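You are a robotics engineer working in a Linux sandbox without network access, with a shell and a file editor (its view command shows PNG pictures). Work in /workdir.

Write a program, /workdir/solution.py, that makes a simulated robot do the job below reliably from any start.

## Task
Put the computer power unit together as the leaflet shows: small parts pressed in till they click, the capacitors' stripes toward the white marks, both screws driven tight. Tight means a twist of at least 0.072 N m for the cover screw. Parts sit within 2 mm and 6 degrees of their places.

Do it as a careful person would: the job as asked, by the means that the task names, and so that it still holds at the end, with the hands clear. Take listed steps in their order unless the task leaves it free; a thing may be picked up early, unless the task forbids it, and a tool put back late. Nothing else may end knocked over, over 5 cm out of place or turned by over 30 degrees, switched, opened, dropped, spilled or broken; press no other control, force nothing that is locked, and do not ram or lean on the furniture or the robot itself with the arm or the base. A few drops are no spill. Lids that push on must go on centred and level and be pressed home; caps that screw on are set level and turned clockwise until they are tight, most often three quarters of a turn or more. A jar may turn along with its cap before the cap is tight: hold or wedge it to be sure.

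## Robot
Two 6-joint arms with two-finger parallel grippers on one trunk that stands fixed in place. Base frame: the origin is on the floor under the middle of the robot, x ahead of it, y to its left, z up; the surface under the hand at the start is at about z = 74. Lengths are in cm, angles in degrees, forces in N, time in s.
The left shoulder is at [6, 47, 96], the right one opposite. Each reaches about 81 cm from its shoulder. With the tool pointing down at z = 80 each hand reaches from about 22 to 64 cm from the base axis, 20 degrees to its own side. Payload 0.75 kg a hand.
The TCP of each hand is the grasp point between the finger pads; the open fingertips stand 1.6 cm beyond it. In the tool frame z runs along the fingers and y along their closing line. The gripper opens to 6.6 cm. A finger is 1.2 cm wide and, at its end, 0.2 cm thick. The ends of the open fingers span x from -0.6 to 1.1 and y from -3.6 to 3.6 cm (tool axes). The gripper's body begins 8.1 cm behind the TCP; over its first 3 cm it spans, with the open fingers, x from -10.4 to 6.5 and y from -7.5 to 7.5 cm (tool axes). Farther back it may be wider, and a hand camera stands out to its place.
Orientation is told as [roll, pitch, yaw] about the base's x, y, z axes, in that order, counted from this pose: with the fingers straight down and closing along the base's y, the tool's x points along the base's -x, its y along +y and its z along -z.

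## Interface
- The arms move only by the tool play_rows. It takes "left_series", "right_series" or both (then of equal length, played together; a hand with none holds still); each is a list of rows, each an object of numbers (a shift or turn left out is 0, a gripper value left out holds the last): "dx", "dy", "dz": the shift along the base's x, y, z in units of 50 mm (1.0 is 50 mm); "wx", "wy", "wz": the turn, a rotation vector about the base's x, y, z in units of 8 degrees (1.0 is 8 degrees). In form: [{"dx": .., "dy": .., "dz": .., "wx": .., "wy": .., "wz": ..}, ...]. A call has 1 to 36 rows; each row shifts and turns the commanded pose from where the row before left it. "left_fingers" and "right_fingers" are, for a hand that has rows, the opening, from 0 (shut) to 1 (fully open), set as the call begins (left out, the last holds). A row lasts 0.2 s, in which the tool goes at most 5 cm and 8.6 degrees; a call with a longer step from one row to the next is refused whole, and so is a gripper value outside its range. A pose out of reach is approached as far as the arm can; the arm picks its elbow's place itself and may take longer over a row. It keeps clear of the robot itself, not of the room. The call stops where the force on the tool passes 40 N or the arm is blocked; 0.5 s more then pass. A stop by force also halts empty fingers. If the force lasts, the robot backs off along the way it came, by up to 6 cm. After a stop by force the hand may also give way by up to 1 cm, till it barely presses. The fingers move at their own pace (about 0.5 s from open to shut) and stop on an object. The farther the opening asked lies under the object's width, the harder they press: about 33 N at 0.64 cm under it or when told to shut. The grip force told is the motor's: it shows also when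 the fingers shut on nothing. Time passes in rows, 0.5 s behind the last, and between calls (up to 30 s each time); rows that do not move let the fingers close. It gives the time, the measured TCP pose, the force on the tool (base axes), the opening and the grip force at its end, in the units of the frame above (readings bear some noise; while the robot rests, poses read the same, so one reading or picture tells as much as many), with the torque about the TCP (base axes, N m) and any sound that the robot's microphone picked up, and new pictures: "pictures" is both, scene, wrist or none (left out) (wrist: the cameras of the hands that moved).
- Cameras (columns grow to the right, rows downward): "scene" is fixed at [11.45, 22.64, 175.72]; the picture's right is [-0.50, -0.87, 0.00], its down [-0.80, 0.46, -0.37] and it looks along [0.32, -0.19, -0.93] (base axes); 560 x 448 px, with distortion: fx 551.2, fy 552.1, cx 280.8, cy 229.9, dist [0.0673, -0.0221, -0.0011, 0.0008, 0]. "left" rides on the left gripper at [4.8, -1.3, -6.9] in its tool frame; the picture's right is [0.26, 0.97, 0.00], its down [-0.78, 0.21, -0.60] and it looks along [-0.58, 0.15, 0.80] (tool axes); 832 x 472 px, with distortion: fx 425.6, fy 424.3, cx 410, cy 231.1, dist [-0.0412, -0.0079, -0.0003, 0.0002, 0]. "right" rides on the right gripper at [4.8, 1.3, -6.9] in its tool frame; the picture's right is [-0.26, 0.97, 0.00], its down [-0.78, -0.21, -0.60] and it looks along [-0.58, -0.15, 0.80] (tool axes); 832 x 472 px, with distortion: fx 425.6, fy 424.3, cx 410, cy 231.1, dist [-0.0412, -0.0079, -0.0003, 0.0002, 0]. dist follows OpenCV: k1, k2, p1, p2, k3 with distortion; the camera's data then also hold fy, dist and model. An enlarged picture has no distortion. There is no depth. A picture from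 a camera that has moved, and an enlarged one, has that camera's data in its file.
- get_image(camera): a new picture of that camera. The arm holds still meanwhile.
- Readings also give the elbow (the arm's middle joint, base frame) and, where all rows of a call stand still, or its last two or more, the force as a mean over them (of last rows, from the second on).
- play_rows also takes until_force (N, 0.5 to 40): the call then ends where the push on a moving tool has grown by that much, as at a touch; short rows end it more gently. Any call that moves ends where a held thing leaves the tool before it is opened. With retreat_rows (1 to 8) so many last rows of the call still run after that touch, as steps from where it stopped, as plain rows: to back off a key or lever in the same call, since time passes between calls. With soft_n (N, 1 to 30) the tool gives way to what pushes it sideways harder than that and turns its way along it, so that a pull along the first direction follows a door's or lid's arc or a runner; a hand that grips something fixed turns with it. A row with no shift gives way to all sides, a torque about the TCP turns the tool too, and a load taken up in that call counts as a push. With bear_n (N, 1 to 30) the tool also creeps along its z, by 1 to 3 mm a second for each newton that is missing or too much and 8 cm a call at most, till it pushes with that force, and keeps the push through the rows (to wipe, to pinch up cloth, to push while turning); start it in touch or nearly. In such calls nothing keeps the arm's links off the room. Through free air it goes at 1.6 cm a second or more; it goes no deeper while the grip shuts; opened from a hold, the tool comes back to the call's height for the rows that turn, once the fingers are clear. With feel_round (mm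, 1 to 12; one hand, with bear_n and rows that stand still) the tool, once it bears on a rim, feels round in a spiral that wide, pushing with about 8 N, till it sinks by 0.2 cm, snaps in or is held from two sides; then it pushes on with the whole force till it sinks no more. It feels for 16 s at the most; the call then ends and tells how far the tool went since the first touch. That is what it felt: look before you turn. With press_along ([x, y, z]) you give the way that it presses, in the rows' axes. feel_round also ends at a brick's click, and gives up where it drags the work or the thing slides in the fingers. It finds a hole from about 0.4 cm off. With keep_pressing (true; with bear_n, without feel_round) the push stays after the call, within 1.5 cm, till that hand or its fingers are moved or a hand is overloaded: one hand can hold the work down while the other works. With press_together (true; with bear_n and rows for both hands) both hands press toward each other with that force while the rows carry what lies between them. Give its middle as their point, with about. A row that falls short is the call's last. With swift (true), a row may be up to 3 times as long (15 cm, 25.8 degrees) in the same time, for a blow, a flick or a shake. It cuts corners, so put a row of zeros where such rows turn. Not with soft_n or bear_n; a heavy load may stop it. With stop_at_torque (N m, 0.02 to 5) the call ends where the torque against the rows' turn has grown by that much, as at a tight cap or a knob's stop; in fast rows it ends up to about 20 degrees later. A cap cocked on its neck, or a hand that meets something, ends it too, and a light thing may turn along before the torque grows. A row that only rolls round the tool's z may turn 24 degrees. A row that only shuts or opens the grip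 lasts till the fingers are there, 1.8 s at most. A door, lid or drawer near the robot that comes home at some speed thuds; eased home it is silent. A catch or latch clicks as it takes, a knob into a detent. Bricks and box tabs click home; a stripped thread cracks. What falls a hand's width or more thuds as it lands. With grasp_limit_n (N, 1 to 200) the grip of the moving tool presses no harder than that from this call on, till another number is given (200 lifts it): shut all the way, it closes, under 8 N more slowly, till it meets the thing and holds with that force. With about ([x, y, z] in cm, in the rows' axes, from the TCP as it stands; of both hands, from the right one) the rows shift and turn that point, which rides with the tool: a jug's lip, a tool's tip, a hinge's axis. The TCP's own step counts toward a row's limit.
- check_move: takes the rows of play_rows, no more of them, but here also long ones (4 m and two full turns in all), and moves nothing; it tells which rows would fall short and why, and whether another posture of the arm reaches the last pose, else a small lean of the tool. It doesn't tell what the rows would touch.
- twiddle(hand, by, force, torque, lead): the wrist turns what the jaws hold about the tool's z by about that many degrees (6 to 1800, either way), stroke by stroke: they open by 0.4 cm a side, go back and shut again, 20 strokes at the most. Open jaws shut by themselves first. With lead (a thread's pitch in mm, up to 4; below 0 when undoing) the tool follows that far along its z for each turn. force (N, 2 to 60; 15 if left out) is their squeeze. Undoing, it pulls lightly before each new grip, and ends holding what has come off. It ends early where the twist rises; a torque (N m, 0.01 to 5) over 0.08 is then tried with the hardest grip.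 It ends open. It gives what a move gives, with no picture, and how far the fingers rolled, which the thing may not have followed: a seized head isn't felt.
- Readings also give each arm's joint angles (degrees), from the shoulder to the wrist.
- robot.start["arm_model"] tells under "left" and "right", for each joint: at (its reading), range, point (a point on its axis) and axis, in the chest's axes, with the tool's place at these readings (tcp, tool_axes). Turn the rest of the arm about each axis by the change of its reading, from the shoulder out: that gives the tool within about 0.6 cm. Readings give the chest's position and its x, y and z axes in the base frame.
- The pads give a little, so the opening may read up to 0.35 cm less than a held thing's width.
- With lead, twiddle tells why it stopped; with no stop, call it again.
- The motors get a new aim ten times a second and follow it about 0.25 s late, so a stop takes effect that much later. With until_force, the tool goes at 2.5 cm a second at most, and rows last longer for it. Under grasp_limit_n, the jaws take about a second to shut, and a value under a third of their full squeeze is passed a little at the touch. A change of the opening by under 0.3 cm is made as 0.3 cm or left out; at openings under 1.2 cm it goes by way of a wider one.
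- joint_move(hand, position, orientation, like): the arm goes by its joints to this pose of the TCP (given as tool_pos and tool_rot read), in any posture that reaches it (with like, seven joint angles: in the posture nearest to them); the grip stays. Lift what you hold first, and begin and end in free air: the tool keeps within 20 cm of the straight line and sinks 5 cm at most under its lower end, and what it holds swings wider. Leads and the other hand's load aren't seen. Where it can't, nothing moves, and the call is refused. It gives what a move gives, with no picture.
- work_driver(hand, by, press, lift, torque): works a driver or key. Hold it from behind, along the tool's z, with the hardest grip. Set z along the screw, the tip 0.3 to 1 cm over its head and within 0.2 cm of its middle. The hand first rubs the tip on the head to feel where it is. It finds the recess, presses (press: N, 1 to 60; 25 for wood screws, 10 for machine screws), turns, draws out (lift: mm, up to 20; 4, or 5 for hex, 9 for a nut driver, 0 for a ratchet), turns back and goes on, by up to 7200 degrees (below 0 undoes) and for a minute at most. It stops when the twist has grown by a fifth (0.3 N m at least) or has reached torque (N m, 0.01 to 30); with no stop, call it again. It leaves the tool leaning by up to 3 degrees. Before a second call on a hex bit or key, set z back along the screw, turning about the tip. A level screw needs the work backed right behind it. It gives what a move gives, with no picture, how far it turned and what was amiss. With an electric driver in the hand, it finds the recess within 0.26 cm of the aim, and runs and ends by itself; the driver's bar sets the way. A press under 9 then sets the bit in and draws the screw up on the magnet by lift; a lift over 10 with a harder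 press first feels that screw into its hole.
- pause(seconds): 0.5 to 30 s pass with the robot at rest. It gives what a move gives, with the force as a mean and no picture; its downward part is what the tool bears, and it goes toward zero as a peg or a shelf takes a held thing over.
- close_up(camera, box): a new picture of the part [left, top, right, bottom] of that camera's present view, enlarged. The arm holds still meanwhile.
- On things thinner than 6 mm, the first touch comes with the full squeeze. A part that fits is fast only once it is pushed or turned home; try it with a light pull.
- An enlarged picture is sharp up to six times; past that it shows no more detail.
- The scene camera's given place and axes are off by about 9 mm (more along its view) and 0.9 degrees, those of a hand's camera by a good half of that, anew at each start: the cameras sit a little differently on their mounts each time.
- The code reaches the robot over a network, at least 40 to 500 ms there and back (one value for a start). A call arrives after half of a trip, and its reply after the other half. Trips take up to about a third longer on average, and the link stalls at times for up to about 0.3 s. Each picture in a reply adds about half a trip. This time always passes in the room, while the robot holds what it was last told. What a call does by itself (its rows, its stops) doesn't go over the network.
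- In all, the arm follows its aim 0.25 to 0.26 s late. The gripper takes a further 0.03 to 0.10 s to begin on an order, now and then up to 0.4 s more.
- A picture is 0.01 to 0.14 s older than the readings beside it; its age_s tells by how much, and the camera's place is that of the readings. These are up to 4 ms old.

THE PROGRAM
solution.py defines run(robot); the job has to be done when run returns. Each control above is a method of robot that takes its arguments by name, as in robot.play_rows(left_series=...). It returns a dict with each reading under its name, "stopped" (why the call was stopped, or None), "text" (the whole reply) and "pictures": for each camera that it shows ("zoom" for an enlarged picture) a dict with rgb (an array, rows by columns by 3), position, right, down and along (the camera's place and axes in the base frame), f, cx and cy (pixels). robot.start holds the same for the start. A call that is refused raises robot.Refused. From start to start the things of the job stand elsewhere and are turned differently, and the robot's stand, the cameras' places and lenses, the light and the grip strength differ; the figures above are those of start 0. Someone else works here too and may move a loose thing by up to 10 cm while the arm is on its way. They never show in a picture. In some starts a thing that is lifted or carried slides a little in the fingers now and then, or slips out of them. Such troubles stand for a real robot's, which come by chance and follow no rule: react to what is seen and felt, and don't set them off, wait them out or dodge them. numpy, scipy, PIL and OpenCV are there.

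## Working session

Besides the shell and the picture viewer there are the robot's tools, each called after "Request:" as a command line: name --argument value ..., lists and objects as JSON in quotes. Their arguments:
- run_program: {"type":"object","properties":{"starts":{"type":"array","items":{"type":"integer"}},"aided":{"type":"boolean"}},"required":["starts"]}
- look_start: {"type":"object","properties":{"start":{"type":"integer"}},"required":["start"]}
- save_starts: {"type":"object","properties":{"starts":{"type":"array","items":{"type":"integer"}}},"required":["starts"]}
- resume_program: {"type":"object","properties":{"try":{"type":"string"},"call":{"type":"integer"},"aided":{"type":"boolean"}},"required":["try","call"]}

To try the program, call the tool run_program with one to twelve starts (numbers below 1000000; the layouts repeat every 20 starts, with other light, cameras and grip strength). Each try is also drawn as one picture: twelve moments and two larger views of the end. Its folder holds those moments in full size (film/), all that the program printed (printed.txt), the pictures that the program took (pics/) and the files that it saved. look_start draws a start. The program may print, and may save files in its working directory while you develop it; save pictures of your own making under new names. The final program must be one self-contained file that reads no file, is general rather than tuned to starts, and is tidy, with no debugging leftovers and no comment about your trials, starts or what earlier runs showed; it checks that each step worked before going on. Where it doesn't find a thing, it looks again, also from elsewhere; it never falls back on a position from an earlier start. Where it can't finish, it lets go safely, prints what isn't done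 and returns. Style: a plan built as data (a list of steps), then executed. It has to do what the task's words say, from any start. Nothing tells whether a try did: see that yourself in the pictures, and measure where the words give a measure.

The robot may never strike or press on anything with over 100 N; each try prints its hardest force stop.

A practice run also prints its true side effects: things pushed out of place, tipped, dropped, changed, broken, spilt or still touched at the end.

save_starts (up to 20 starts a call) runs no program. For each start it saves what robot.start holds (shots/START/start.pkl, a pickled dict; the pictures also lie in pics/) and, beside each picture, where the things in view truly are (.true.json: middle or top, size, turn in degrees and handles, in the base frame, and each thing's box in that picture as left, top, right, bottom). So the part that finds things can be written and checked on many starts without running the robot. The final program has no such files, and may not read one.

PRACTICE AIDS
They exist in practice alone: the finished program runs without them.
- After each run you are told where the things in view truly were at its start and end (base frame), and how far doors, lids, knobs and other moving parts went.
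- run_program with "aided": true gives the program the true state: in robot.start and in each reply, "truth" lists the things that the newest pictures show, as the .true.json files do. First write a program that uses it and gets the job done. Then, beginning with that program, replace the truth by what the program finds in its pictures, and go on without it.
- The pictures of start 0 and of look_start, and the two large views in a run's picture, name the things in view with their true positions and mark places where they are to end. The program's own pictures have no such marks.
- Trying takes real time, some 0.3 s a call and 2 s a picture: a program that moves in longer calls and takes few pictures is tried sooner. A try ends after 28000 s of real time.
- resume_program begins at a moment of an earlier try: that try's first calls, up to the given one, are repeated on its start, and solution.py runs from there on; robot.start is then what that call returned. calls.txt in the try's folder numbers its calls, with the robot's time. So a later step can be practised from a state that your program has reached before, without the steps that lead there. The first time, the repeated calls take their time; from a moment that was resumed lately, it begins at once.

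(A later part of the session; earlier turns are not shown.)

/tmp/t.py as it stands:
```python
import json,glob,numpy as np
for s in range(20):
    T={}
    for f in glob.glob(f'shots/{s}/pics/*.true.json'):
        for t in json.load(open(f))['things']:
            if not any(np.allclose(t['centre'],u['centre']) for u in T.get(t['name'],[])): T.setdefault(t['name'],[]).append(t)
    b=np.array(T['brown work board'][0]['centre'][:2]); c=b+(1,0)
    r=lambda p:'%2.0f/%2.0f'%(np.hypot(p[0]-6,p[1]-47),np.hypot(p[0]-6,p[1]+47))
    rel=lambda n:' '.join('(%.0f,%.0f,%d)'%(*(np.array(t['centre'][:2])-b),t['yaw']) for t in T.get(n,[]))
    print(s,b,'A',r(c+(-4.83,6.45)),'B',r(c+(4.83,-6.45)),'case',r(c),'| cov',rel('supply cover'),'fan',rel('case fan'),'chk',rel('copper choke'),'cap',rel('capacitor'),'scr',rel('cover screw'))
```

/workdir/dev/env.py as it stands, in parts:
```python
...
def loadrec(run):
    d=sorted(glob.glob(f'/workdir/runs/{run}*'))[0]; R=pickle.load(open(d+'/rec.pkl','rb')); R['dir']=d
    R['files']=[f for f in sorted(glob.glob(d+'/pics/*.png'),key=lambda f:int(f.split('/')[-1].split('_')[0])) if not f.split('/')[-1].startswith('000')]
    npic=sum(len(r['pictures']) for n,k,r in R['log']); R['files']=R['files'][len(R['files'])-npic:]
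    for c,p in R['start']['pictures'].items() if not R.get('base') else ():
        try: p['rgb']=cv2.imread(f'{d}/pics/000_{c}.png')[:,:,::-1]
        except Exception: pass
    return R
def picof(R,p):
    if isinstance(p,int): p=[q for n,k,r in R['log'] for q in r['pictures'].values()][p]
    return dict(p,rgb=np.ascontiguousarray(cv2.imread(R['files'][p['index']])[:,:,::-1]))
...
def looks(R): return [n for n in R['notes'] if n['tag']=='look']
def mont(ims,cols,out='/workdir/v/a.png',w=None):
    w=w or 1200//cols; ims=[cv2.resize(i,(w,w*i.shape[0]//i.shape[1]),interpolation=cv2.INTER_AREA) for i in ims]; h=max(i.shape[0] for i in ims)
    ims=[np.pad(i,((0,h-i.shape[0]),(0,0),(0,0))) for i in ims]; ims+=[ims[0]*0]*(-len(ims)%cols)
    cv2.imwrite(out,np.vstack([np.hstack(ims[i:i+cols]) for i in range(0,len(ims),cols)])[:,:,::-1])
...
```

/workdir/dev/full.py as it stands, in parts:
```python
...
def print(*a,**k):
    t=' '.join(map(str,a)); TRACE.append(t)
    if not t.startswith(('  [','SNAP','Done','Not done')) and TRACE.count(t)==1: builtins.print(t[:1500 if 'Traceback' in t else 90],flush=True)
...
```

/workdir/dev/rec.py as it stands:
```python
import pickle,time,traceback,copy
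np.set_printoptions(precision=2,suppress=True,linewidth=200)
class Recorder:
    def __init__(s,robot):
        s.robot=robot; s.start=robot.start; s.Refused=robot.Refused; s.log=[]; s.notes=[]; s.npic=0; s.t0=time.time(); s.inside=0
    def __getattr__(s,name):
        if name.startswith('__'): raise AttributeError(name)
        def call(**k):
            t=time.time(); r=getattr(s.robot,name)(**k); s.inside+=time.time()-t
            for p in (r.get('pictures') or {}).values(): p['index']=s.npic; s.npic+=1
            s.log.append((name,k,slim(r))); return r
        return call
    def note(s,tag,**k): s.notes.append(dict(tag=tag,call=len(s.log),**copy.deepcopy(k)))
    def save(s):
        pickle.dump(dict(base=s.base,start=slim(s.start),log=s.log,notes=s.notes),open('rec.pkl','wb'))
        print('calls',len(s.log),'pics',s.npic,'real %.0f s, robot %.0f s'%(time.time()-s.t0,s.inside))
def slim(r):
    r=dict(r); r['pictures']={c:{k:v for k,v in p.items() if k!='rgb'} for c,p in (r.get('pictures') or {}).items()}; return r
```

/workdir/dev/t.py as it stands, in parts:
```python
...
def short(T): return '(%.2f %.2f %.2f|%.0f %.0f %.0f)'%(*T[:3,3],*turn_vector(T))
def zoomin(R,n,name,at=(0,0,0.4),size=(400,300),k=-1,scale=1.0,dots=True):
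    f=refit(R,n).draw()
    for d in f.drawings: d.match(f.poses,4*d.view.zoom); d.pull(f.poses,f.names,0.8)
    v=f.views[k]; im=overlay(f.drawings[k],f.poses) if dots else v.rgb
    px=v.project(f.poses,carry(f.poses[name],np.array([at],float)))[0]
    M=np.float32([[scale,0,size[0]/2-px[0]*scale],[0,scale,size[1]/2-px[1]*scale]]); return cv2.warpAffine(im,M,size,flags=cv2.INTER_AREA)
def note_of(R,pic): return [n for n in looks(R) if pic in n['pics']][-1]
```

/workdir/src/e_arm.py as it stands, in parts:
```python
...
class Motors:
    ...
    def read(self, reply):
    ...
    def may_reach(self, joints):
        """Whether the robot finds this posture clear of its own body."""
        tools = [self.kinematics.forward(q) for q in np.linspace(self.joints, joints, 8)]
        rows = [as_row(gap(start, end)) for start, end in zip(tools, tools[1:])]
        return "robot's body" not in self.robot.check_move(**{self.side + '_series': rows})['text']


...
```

View /workdir/v/a.png

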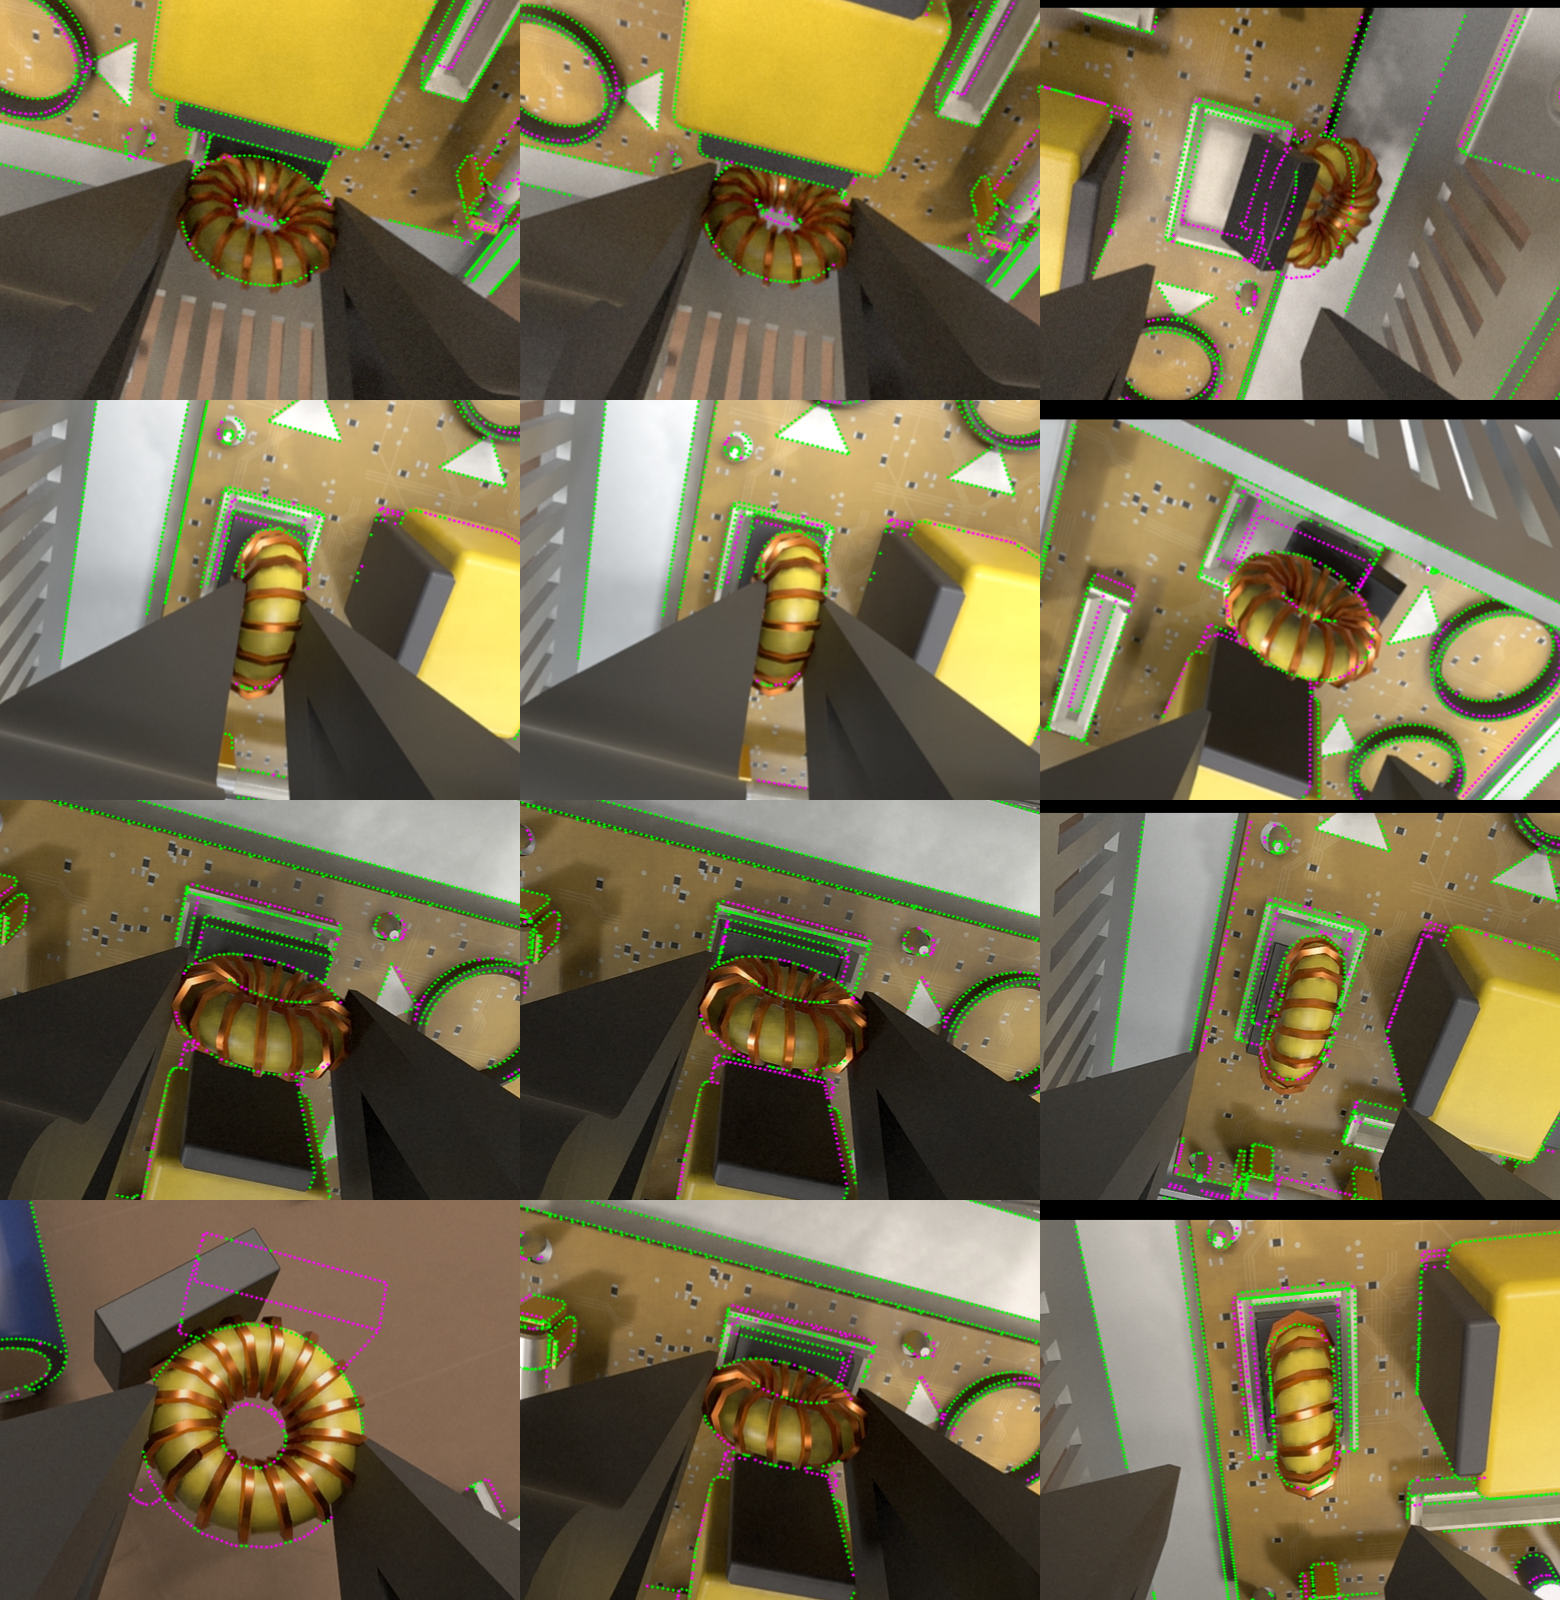

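```bash
cd /workdir; export OMP_NUM_THREADS=1 OPENBLAS_NUM_THREADS=1; rm -f v/a.png; cat > /tmp/a.py <<'E'
exec(open('/workdir/dev/t.py').read())
ims=[]
for s,pics in ((26,(57,58,60,62)),(31,(52,53,55,57)),(20,(55,56,58,60))):
    R=loadrec('039_start%d'%s)
    for p in pics: ims.append(zoomin(R,note_of(R,p),'fuse',(0,0,0),(400,330),scale=1.0))
mont(ims,4,w=400)
E
python3 /tmp/a.py; echo == 21; grep -v "trim left\|turned" runs/039_start21/trace.txt | tail -22 | cut -c1-140; echo == 22;  grep -v "trim left\|turned\|travel" runs/039_start22/trace.txt | grep -n "FORGET\|spotted\|Setback\|Done\|PLAN\|FETCH" | tail -24 | cut -c1-140
```

```text
== 21
  [167 t274] sits_right True (-0.03 0.62 1.09|0 -0 0)
SNAP s2 call 167
Done: set the supply board on its pegs.
  [169 t281] travel left (-13.10 17.61 20.13|110 -125 41) q [ 48 -40 149  12  43 126] cpu 0.1
  [170 t281] look lw reg 0.77/461 pic 50
  [171 t281] look lz reg 0.81/623 fuse 0.89/80 (-12.51 17.07 1.08|-0 -0 -0) pic 51
Setback: no hand can take the fuse.
  [261 t295] travel left (-13.01 17.70 19.71|111 -125 40) q [ 47 -39 150  13  43 125] cpu 0.1
  [262 t295] look lw reg 0.78/460 pic 52
  [263 t295] look lz reg 0.83/624 fuse 0.89/81 (-12.51 17.07 1.08|-0 -0 -0) pic 53
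Setback: no hand can take the fuse.
  [353 t309] travel left (-13.04 17.78 19.74|111 -124 40) q [ 47 -40 150  13  43 125] cpu 0.1
  [354 t309] look lw reg 0.77/458 pic 54
  [355 t309] look lz reg 0.83/621 fuse 0.89/80 (-12.51 17.06 1.09|-0 -0 -0) pic 55
Setback: no hand can take the fuse.
  [445 t323] travel left (-13.09 17.79 19.59|111 -125 39) q [ 47 -39 150  13  43 125] cpu 0.1
  [446 t323] look lw reg 0.77/447 pic 56
  [447 t323] look lz reg 0.83/618 fuse 0.90/79 (-12.51 17.06 1.09|-0 -0 -0) pic 57
Setback: no hand can take the fuse.
Could not press in the fuse: no hand can take the fuse.
Not done: press in the fuse; press in the choke; press in the control card; press in the first capacitor; press in the second capacitor; sli
calls 536 pics 58 real 432 s, robot 341 s
== 22
10:  [43 t74] spotted cover (5.05 -19.41 0.01|-0 0 180)
11:  [44 t74] spotted screw 2 (-12.42 -23.85 0.23|71 46 54)
17:Done: look the bench over.
20:  [65 t112] FETCH screw 1 left (12.36 4.91 2.05|162 28 -7) w0.9 span 1.1
22:  [69 t126] FORGET screw 1
23:Setback: the screw 1 is not where it was.
55:Setback: the screw 1 is not to be found.
81:  [287 t589] FORGET cover
86:  [304 t634] spotted cover (4.47 -20.09 -0.00|0 0 90)
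89:  [310 t648] FORGET cover
90:Setback: the cover is not to be found.
100:  [343 t720] spotted cover (5.01 -19.49 0.07|-0 0 -0)
117:  [403 t858] FORGET cover
124:Setback: the cover is not to be found.
134:  [462 t994] spotted cover (5.01 -19.51 0.08|-0 0 -0)
157:Setback: the screw 1 is not to be found.
189:Setback: the screw 1 is not to be found.
215:  [767 t1643] FORGET cover
222:Setback: the cover is not to be found.
232:  [825 t1773] spotted cover (5.01 -19.51 0.07|-0 0 -0)
249:  [886 t1905] FORGET cover
254:  [904 t1948] spotted cover (4.47 -20.09 -0.00|0 0 90)
257:  [910 t1962] FORGET cover
258:Setback: the cover is not to be found.
```

View /workdir/v/a.png

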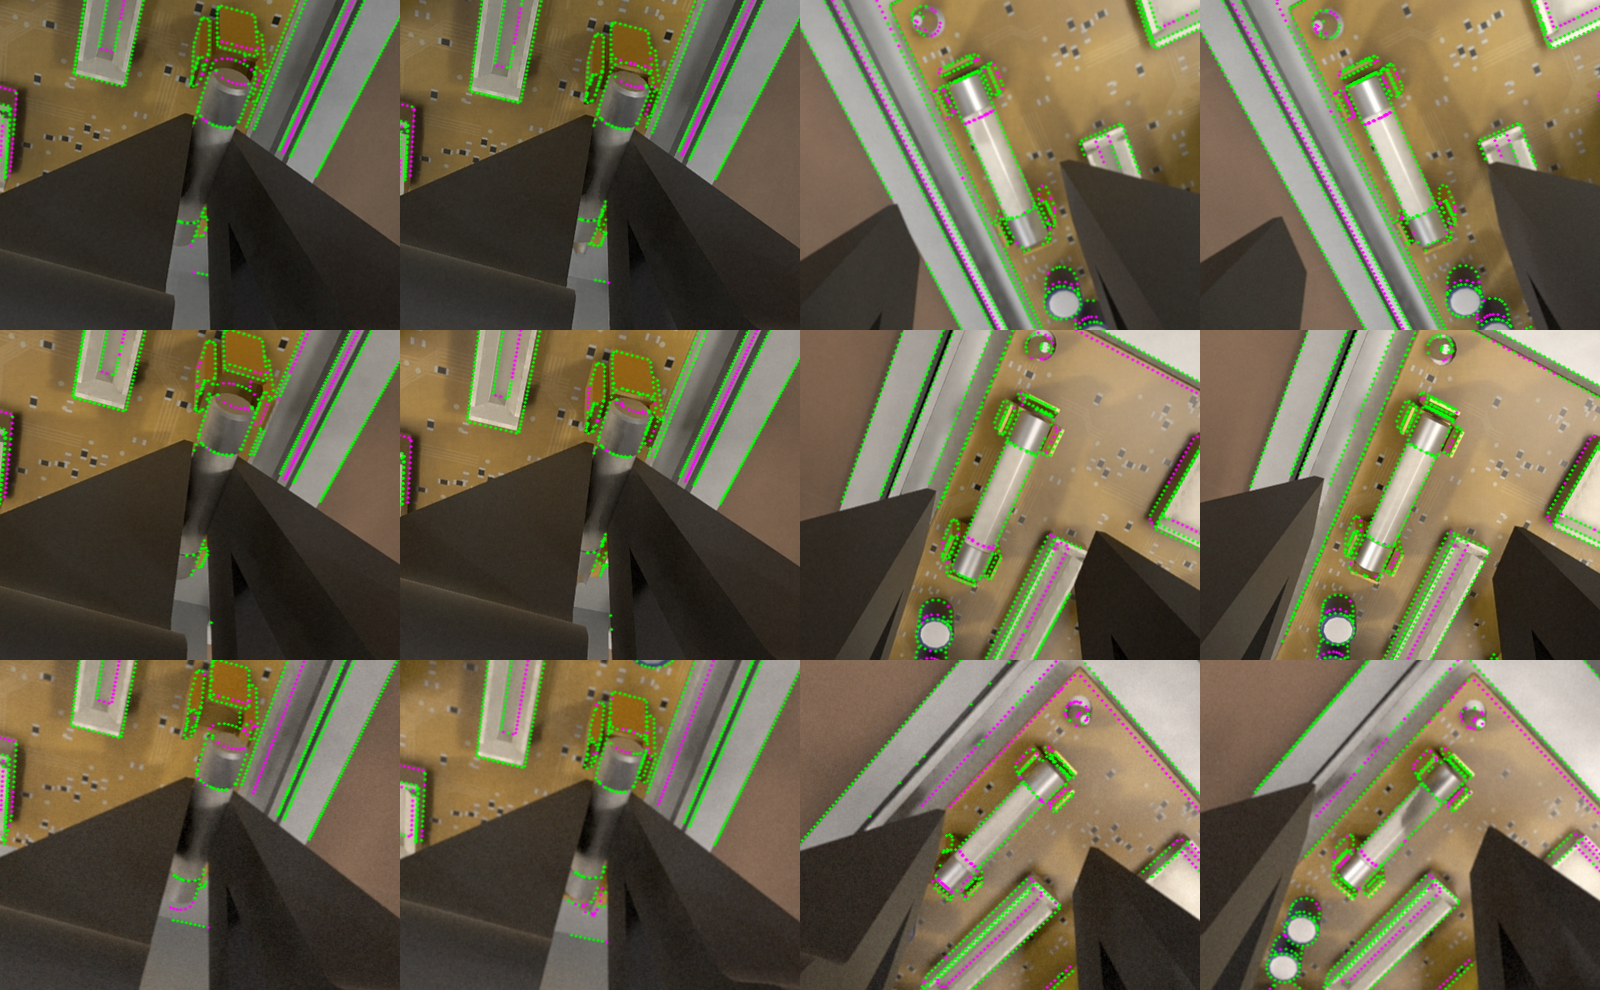

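```bash
cd /workdir; export OMP_NUM_THREADS=1 OPENBLAS_NUM_THREADS=1; rm -f v/a.png; cat > /tmp/a.py <<'E'
exec(open('/workdir/dev/t.py').read())
import collections,re
R=loadrec('039_start21')
c=collections.Counter()
for i,(n,k,r) in enumerate(R['log'][170:262]):
    if n=='check_move':
        t=r['text']; key=re.sub(r'[\d.]+','#',t)[:60]
        c[key]+=1
        if c[key]==1 or i in (30,60): print(i,t[:700])
print(c.values())
R=loadrec('039_start22'); ims=[]
for n in looks(R):
    if 55<n['call']<72: print(n['call'],n['pics'],n['support'].get('screw 1'),short(n['poses']['screw 1']) if 'screw 1' in n['poses'] else '')
E
python3 /tmp/a.py; sed -n 1,40p runs/039_start22/trace.txt | cut -c1-130 | grep -v travel
```

```text
1 left hand would fall short: row 6, 7 (row 6: the arm would meet the robot's body; short by 1.4 cm and 12.0 degrees; no clear posture reaches the last pose from here)
5 left hand would fall short: row 5, 6, 7 (row 5: the arm would meet the robot's body; short by 0.5 cm and 1.0 degrees; no clear posture reaches the last pose from here)
15 left hand would fall short: row 7 (row 7: the arm would meet the robot's body; short by 3.4 cm and 26.0 degrees; no clear posture reaches the last pose from here; it does with the tool turned by [-1.0, 30.0, 1.0] degrees about the base axes)
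30 left hand would fall short: row 5, 6, 7 (row 5: the arm would meet the robot's body; short by 0.7 cm and 1.0 degrees; no clear posture reaches the last pose from here)
60 left hand would fall short: row 7 (row 7: the arm would meet the robot's body; short by 3.2 cm and 25.0 degrees; no clear posture reaches the last pose from here; it does with the tool turned by [9.0, 11.0, -5.0] degrees about the base axes)
89 every row is in reach
dict_values([54, 29, 5, 1])
57 [27] (np.float64(0.0), np.float64(0.0)) (13.65 5.34 0.23|72 -36 -44)
62 [28] (np.float64(0.5366740206510009), np.float64(15.749999999999995)) (13.65 5.31 0.23|72 -36 -44)
63 [29] (np.float64(0.7465187378470183), np.float64(45.85)) (13.63 5.36 0.22|71 -36 -45)
69 [30, 31] (np.float64(0.0012360255092980852), np.float64(111.30000000000003)) (13.62 5.36 0.22|71 -36 -45)
  [12 t17] spotted fan (-9.48 35.43 -0.02|0 0 -24)
  [13 t17] spotted capacitor 1 (-13.18 10.04 1.11|-84 -63 -79)
  [14 t17] spotted capacitor 2 (13.62 1.35 1.10|66 -73 64)
  [15 t17] spotted choke (-5.78 17.94 0.75|81 65 63)
  [18 t32] look lw reg 0.89/225 pic 9
  [22 t38] look lw reg 0.86/382 pic 11
  [25 t44] look lw reg 0.84/560 pic 12
  [26 t44] spotted screw 1 (13.61 5.35 0.23|72 -36 -44)
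  [29 t51] look lw reg 0.81/748 pic 14
  [43 t74] spotted cover (5.05 -19.41 0.01|-0 0 180)
  [44 t74] spotted screw 2 (-12.42 -23.85 0.23|71 46 54)
  [47 t84] look rw reg 0.83/789 pic 24
  [51 t89] look rw reg 0.85/529 pic 25
  [54 t93] look rw reg 0.86/233 pic 26
  [57 t97] look rw reg 0.82/204 pic 27
SNAP s0 call 58
Done: look the bench over.
  [62 t112] look lw reg 0.83/519 pic 28
  [63 t112] look lz reg 0.86/461 screw 1 0.75/45 (12.63 5.34 0.21|71 -36 -45) pic 29
  [65 t112] FETCH screw 1 left (12.36 4.91 2.05|162 28 -7) w0.9 span 1.1
  [69 t126] look lwz reg 0.85/944 screw 1 0.00/111 (12.62 5.35 0.24|71 -36 -45) pic 31
  [69 t126] FORGET screw 1
Setback: the screw 1 is not where it was.
  [73 t133] look lw reg 0.83/817 pic 32
  [76 t137] look lw reg 0.81/506 pic 33
  [80 t142] look lw reg 0.82/524 pic 34
```

```bash
cd /workdir; export OMP_NUM_THREADS=1 OPENBLAS_NUM_THREADS=1; rm -f v/a.png; ls runs/039_start21/film | head -20; cat > /tmp/a.py <<'E'
exec(open('/workdir/dev/t.py').read())
R=loadrec('039_start21'); R2=loadrec('039_start22')
f=sorted(glob.glob('runs/039_start21/film/*'))
ims=[cv2.imread(f[-1])[:,:,::-1],cv2.imread(f[-2])[:,:,::-1],picof(R,50)['rgb'],picof(R2,30)['rgb']]
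print([i.shape for i in ims])
mont(ims,2,w=800)
E
python3 /tmp/a.py
```

```text
00_0s.png
01_20s.png
02_38s.png
03_61s.png
04_76s.png
05_100s.png
06_126s.png
07_159s.png
08_189s.png
09_236s.png
10_281s.png
11_340s.png
[(400, 640, 3), (400, 640, 3), (472, 832, 3), (472, 832, 3)]
```

View /workdir/v/a.png

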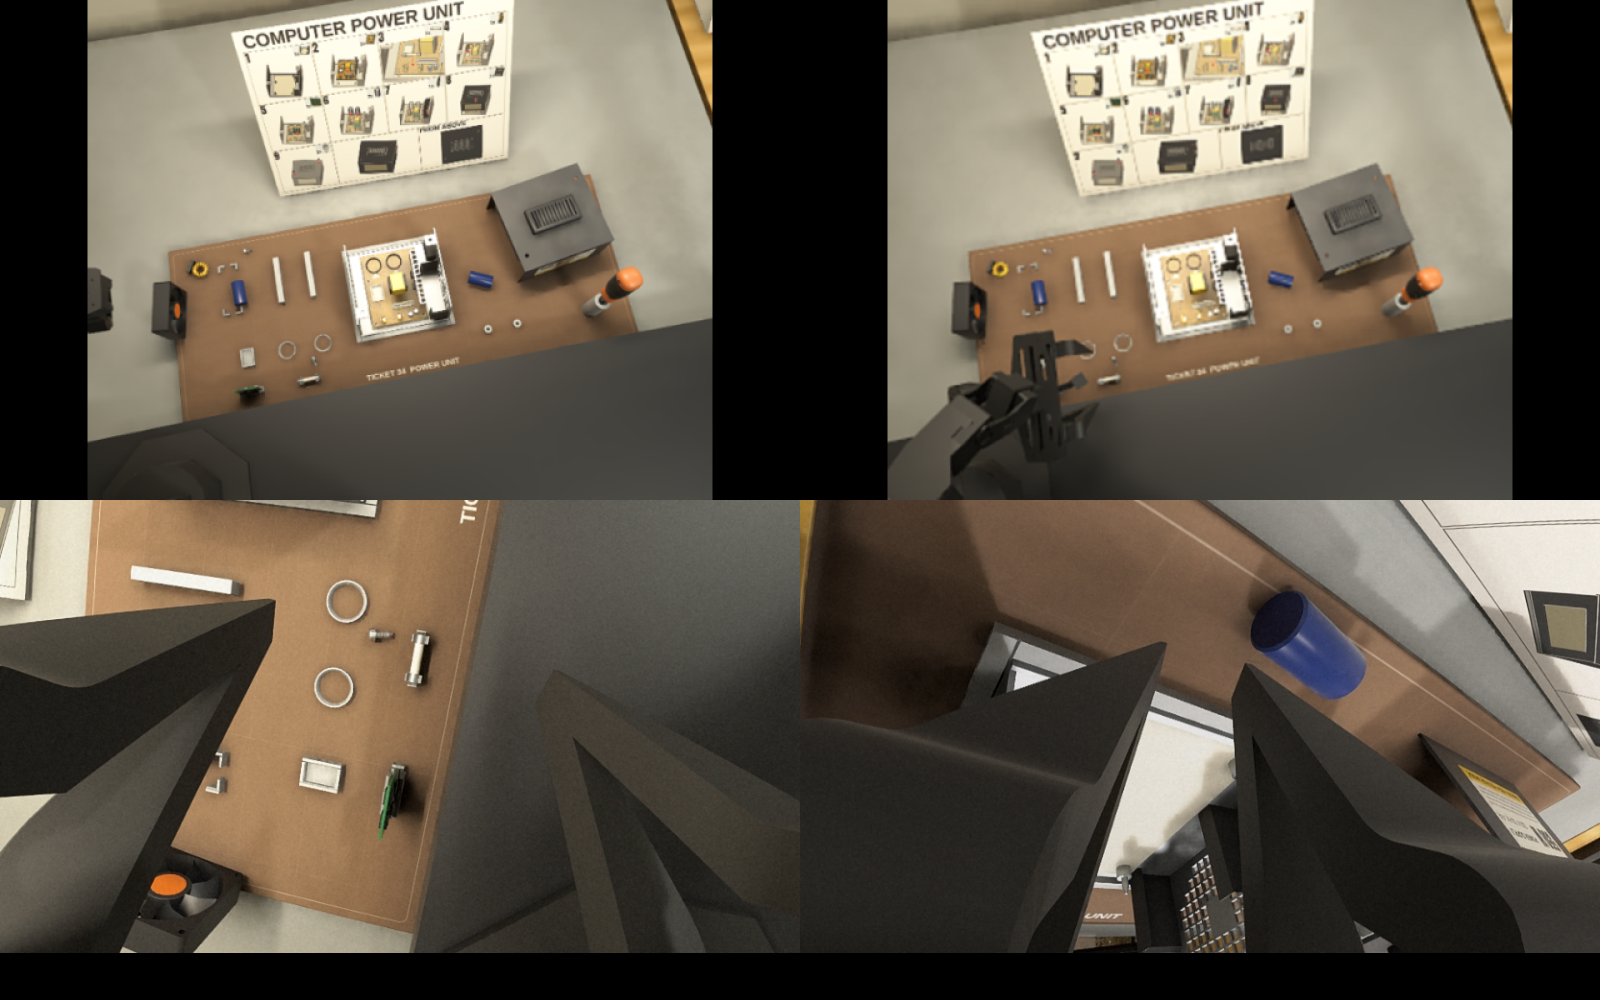

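```bash
cd /workdir; export OMP_NUM_THREADS=1 OPENBLAS_NUM_THREADS=1; rm -f v/a.png; cat > /tmp/a.py <<'E'
exec(open('/workdir/dev/t.py').read())
R2=loadrec('039_start22')
ims=[picof(R2,i)['rgb'] for i in (28,32,33,34,35,36)]
mont(ims,2,w=800)
E
python3 /tmp/a.py; cat src/h_search.py
```

```text
# ---------------------------------------------------------------- finding loose parts


def lying(kind, rotation):
    """The pose in which a part rests on the bench, turned like this, with its middle over the origin."""
    points, middle = MESHES[kind].points @ rotation.T, rotation @ MESHES[kind].middle
    return pose((-middle[0], -middle[1], -points[:, 2].min()), rotation)


UPRIGHT = np.eye(3)
END_FOR_END = pose((0, 0, 4.0), turn(180 * X))
LETTERING = (-13.0, 0.8, 8.5)
# The paint that gives each loose part away, and the ways in which it can rest.
LOOSE = {
    'cover': ('slate', [lying('cover', UPRIGHT)]),
    'fan': ('black', [lying('fan', UPRIGHT)]),
    'capacitor': ('blue', [lying('capacitor', turn(-90 * Y)), lying('capacitor', UPRIGHT)]),
    'choke': ('copper', [lying('choke', turn(94 * X)), lying('choke', UPRIGHT)]),
    'screw': ('zinc', [lying('screw', turn(80 * X))]),
    'board': ('ochre', [lying('board', UPRIGHT)]),
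    'fuse': ('ivory', [lying('fuse', UPRIGHT)]),
    'card': ('green', [lying('card', turn(-90 * Y))]),
}
TONE_WIDTHS = {'brown': (0.4, 0.1, 0.04), 'copper': (0.45, 0.35, 0.16), 'blue': (0.45, 0.25, 0.09),
               'orange': (0.6, 0.3, 0.12), 'black': (0.5, 0.11, 0.04), 'slate': (0.55, 0.11, 0.04)}
Sighting = namedtuple('Sighting', 'match area support edges belief')


def is_big(kind):
    return MESHES[kind].radius > 4


def has_paint(indices, *paints):
    return np.isin(indices, [list(PAINTS).index(paint) for paint in paints])


def widened(mask, size):
    return cv2.dilate(mask.astype(np.uint8), np.ones((size, size), np.uint8)) > 0


class Evidence:
    """How much better than the bare bench or table each paint explains the pixels of a view."""

    def __init__(self, drawing, poses):
        self.view, self.poses, self.maps = drawing.view, poses, {}
        ground = self.view.on_level(poses, np.indices(drawing.paint.shape)[::-1].transpose(1, 2, 0), 0.0)
        beyond = np.maximum(np.abs(ground[..., 0]) - 15, np.abs(ground[..., 1]) - 38)
        bench, brown = has_paint(drawing.paint, 'brown', 'line'), tones(PAINTS['brown'][:3])
        table = has_paint(drawing.paint, 'table') & (beyond < 18) & (ground[..., 0] > -15)
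        self.bare = ~widened(~(bench | table), 5) & ~widened(drawing.hidden, 15)
        reddish = np.abs(self.view.tones[..., 1] - 0.43) < 0.24
        self.tones = self.view.tones + brown - self.usual(self.view.tones, bench & reddish, brown + 0.2 * X)
        grey = self.usual(self.tones, table & (beyond < 5) & (self.tones[..., 0] > brown[0]), tones((175, 175, 170)))
        self.ground = np.where(bench, self.likelihood('brown'), self.likeness(grey, (0.25, 0.1, 0.04)))
        printed = (np.abs(ground[..., 0] - LETTERING[0]) < LETTERING[1]) & (np.abs(ground[..., 1]) < LETTERING[2])
        self.weights = np.float32(self.bare * np.where(printed, 0.4, 1.0))

    def usual(self, image, region, default):
        values = image[region & self.bare][::7]
        return np.median(values, 0) if len(values) > 70 else default

    def likeness(self, tone, widths):
        misses = (self.tones - tone) / np.float32(widths)
        return np.log(np.exp(-0.5 * np.einsum('ijk,ijk->ij', misses, misses)) + 0.03)

    def likelihood(self, paint):
        return self.likeness(tones(PAINTS[paint][:3]), TONE_WIDTHS.get(paint, (0.7, 0.13, 0.05)))

    def of(self, paint):
        """From -1, where a pixel is surely bare, to 1, where it surely has this paint."""
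        if paint not in self.maps:
            self.maps[paint] = np.float32(np.clip((self.likelihood(paint) - self.ground) / 2.5, -1, 1) * self.weights)
        return self.maps[paint]

    def hot_spots(self, kind, rest, count):
        """Places on the bench where much of a part's main paint shows, in patches rather than in thin lines."""
        mesh = MESHES[kind]
        height = carry(rest, mesh.middle)[2] * (1.2 if is_big(kind) else 1.0)
        ground = corners(np.arange(-16, 16, 0.1), np.arange(-40, 41, 0.1), [height]).reshape(320, -1, 3)
        pixels = self.view.project(self.poses, ground)
        seen = np.maximum(look_up(self.of(LOOSE[kind][0]), pixels), -0.2) * self.view.holds(pixels)
        patches = cv2.morphologyEx(seen, cv2.MORPH_OPEN, cv2.getStructuringElement(cv2.MORPH_ELLIPSE, (5, 5)))
        heat = cv2.GaussianBlur(0.3 * seen + 0.7 * patches, (0, 0), 3.4 * mesh.radius)
        spots = []
        for _ in range(count):
            _, peak, _, (column, row) = cv2.minMaxLoc(heat)
            if peak > 0.08:
                spots.append(ground[row, column] * (1, 1, 0))
            cv2.circle(heat, (column, row), int(12 * mesh.radius), -1, -1)
        return spots

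    def cover(self, kind, places):
        """For each of a stack of poses: how much of a part's outline has its paints, in square cm."""
        mesh = MESHES[kind]
        points, face, area = surface_points(mesh, 260)
        local = inverse(self.view.camera(self.poses)) @ places
        turned = np.swapaxes(local[:, :3, :3], 1, 2)
        points = points @ turned + local[:, None, :3, 3]
        facing = -np.einsum('ijk,ijk->ij', mesh.normals[face] @ turned, points) / np.linalg.norm(points, axis=2)
        pixels = self.view.pixels(points)
        total = np.zeros(len(places))
        for paint in np.unique(mesh.paint[face]):
            mine = mesh.paint[face] == paint
            seen = look_up(self.of(list(PAINTS)[paint]), pixels[:, mine]) * self.view.holds(pixels[:, mine])
            total += area * (seen * np.maximum(facing[:, mine], 0)).sum(1)
        return total

    def best_place(self, kind, rest, spot, yaws):
        """The pose near a spot in which a part best fills what shows there."""
        reach, yaws = 0.6 * MESHES[kind].radius, np.asarray(yaws, float)
        for sweep in (12.0, 4.0, 0.0):
            shifts = spot + corners(*[np.linspace(-reach, reach, 7)] * 2, [0])
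            places = np.repeat([pose(rotation=turn(yaw * Z)) @ rest for yaw in yaws], len(shifts), 0)
            places[:, :3, 3] += np.tile(shifts, (len(yaws), 1))
            scores = self.cover(kind, places)
            best = int(np.argmax(scores))
            spot, reach = shifts[best % len(shifts)], reach / 3
            yaws = yaws[best // len(shifts)] + np.linspace(-sweep, sweep, 7)
        return places[best]


def agreement(fit, evidence, name):
    """How well a part's paints show inside its outline and stop there (up to 1), and its area in square cm."""
    def mean(values, region):
        return values[region].sum() / max(evidence.weights[region].sum(), 1)

    drawing = next(drawing for drawing in fit.drawings if drawing.view is evidence.view)
    mine = drawing.owner == [body.frame for body in drawing.bodies].index(name)
    if not mine.any():
        return 0.0, 0.0
    shown = sum(evidence.of(list(PAINTS)[paint]) * (drawing.paint == paint) for paint in np.unique(drawing.paint[mine]))
    inside, outside = (cv2.distanceTransform(np.uint8(mask), cv2.DIST_L2, 3) * drawing.depth[mine].mean() / drawing.view.f
                       for mask in (mine, ~mine))
    spill = mean(evidence.of(LOOSE[kind_of(name)][0]), (outside > 0.15) & (outside < 0.6))
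    area = np.square(drawing.depth[mine & evidence.bare] / drawing.view.f).sum()
    return mean(shown, inside > 0.07) - max(spill + 0.45, 0), float(area)


def resting_doubt(kind):
    return (1, 1, 0.04, 0.3, 0.3, 8) if is_big(kind) else (0.3, 0.3, 0.06, 4, 4, 10)


def evidence_in(scene, view, without=()):
    poses = scene.poses()
    return Evidence(Drawing(view, scene.bodies(without), poses), poses)


def sightings(scene, evidence, name, rest, spot):
    """The ways in which a part may rest near a spot, each fitted to the picture, the best first."""
    kind, found = kind_of(name), []
    others = [body._replace(blind=body.frame != 'world') for body in scene.bodies([name])]
    for yaws in np.arange(0, 180 if kind == 'cover' else 360, 15).reshape(2, -1):
        place = evidence.best_place(kind, rest, spot, yaws)
        belief = Belief(name, 'world', place, spread_of(*resting_doubt(kind)))
        fit = Fit([evidence.view], others + [Body(MESHES[kind], name)], {**evidence.poses, name: place}, [belief])
        if is_big(kind):
            fit.search(name, spread_of(1, 1, 0.01, 0.1, 0.1, 8), (8, 4), 600).refine(8)
        fit.refine(5, 3)
        match, area = agreement(fit, evidence, name)
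        found.append(Sighting(match, area, *fit.support(name), fit.belief(name)))
    return sorted(found, key=merit, reverse=True)


def merit(sighting):
    return sighting.match * sighting.area * sighting.support


def plausible(sighting, kind, strict):
    """Whether a sighting is worth a closer look or, if strict, can be believed. Print on the bench is much like a screw."""
    middle = carry(sighting.belief.mean, MESHES[kind].middle)
    area, match, support, edges = (0.45, 0.75 if kind == 'screw' else 0.58, 0.66, 24) if strict else (0.2, 0.4, 0.5, 6)
    return (sighting.area > area * MESHES[kind].radius**2 * (0.5 if is_big(kind) else 1.0) and sighting.match > match
            and sighting.support > support and sighting.edges > edges and abs(middle[0]) < 17 and abs(middle[1]) < 42)


def spot_part(scene, arm, view, name):
    """Look for a missing part in a view, and confirm it enlarged; tells whether it was found."""
    kind, evidence = kind_of(name), evidence_in(scene, view)
    rests = LOOSE[kind][1]
    hunches = [sightings(scene, evidence, name, rest, spot)[0] for rest in rests
               for spot in evidence.hot_spots(kind, rest, 2 if is_big(kind) else 4)]
    tried = []
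    for hunch in sorted(hunches, key=merit, reverse=True):
        spot = carry(hunch.belief.mean, MESHES[kind].middle) * (1, 1, 0)
        if not plausible(hunch, kind, False) or any(norm(spot - other) < 1.5 for other in tried):
            continue
        tried.append(spot)
        close = evidence_in(scene, scene.view(arm, scene.outline_of(name, 2.0, hunch.belief.mean)))
        best = max((sightings(scene, close, name, rest, spot)[0] for rest in rests), key=merit)
        if plausible(best, kind, True):
            scene.beliefs[name] = best.belief._replace(spread=best.belief.spread + spread_of(0.15, 0.15, 0.02, 0.5, 0.5, 1))
            return True
    return False


def facing_shown(scene, view, name):
    """The pose of a fan or capacitor, turned round where its marks say so; None if no marked face is in sight."""
    place = scene.pose_of(name)
    eye = carry(inverse(place), view.camera(scene.poses())[:3, 3]) - MESHES[kind_of(name)].middle
    circle = np.array([turn(angle * Z) @ -X for angle in range(0, 360, 4)])

    def shades(points):
        pixels = view.project(scene.poses(), carry(place, points))
        return look_up(view.tones, pixels) if view.holds(pixels, 3).all() else None

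    if kind_of(name) == 'fan':
        hub = shades(0.8 * circle @ turn(90 * X) + (0, math.copysign(1.3, eye[1]), 4.05))
        if hub is None or abs(unit(eye)[1]) < 0.35:
            return None
        return place if (np.median(hub[:, 1]) > 0.6) == (eye[1] > 0) else place @ pose(rotation=turn(180 * Z))
    if eye[2] < 0:
        place, eye = place @ END_FOR_END, eye * (1, -1, -1)
    rim, disc = shades(0.92 * circle + 4 * Z), shades(0.45 * circle + 4 * Z)
    if rim is None or unit(eye - 2 * Z)[2] < 0.35:
        return None
    pale = sum(np.roll(rim[:, 0] + 0.5 * rim[:, 1], k) for k in range(-5, 6)) / 11
    if pale.max() - np.median(pale) + np.median(disc[:, 1]) - np.median(rim[:, 1]) < 0.65:
        return place @ END_FOR_END
    return place @ pose(rotation=turn(4 * np.argmax(pale) * Z))
```

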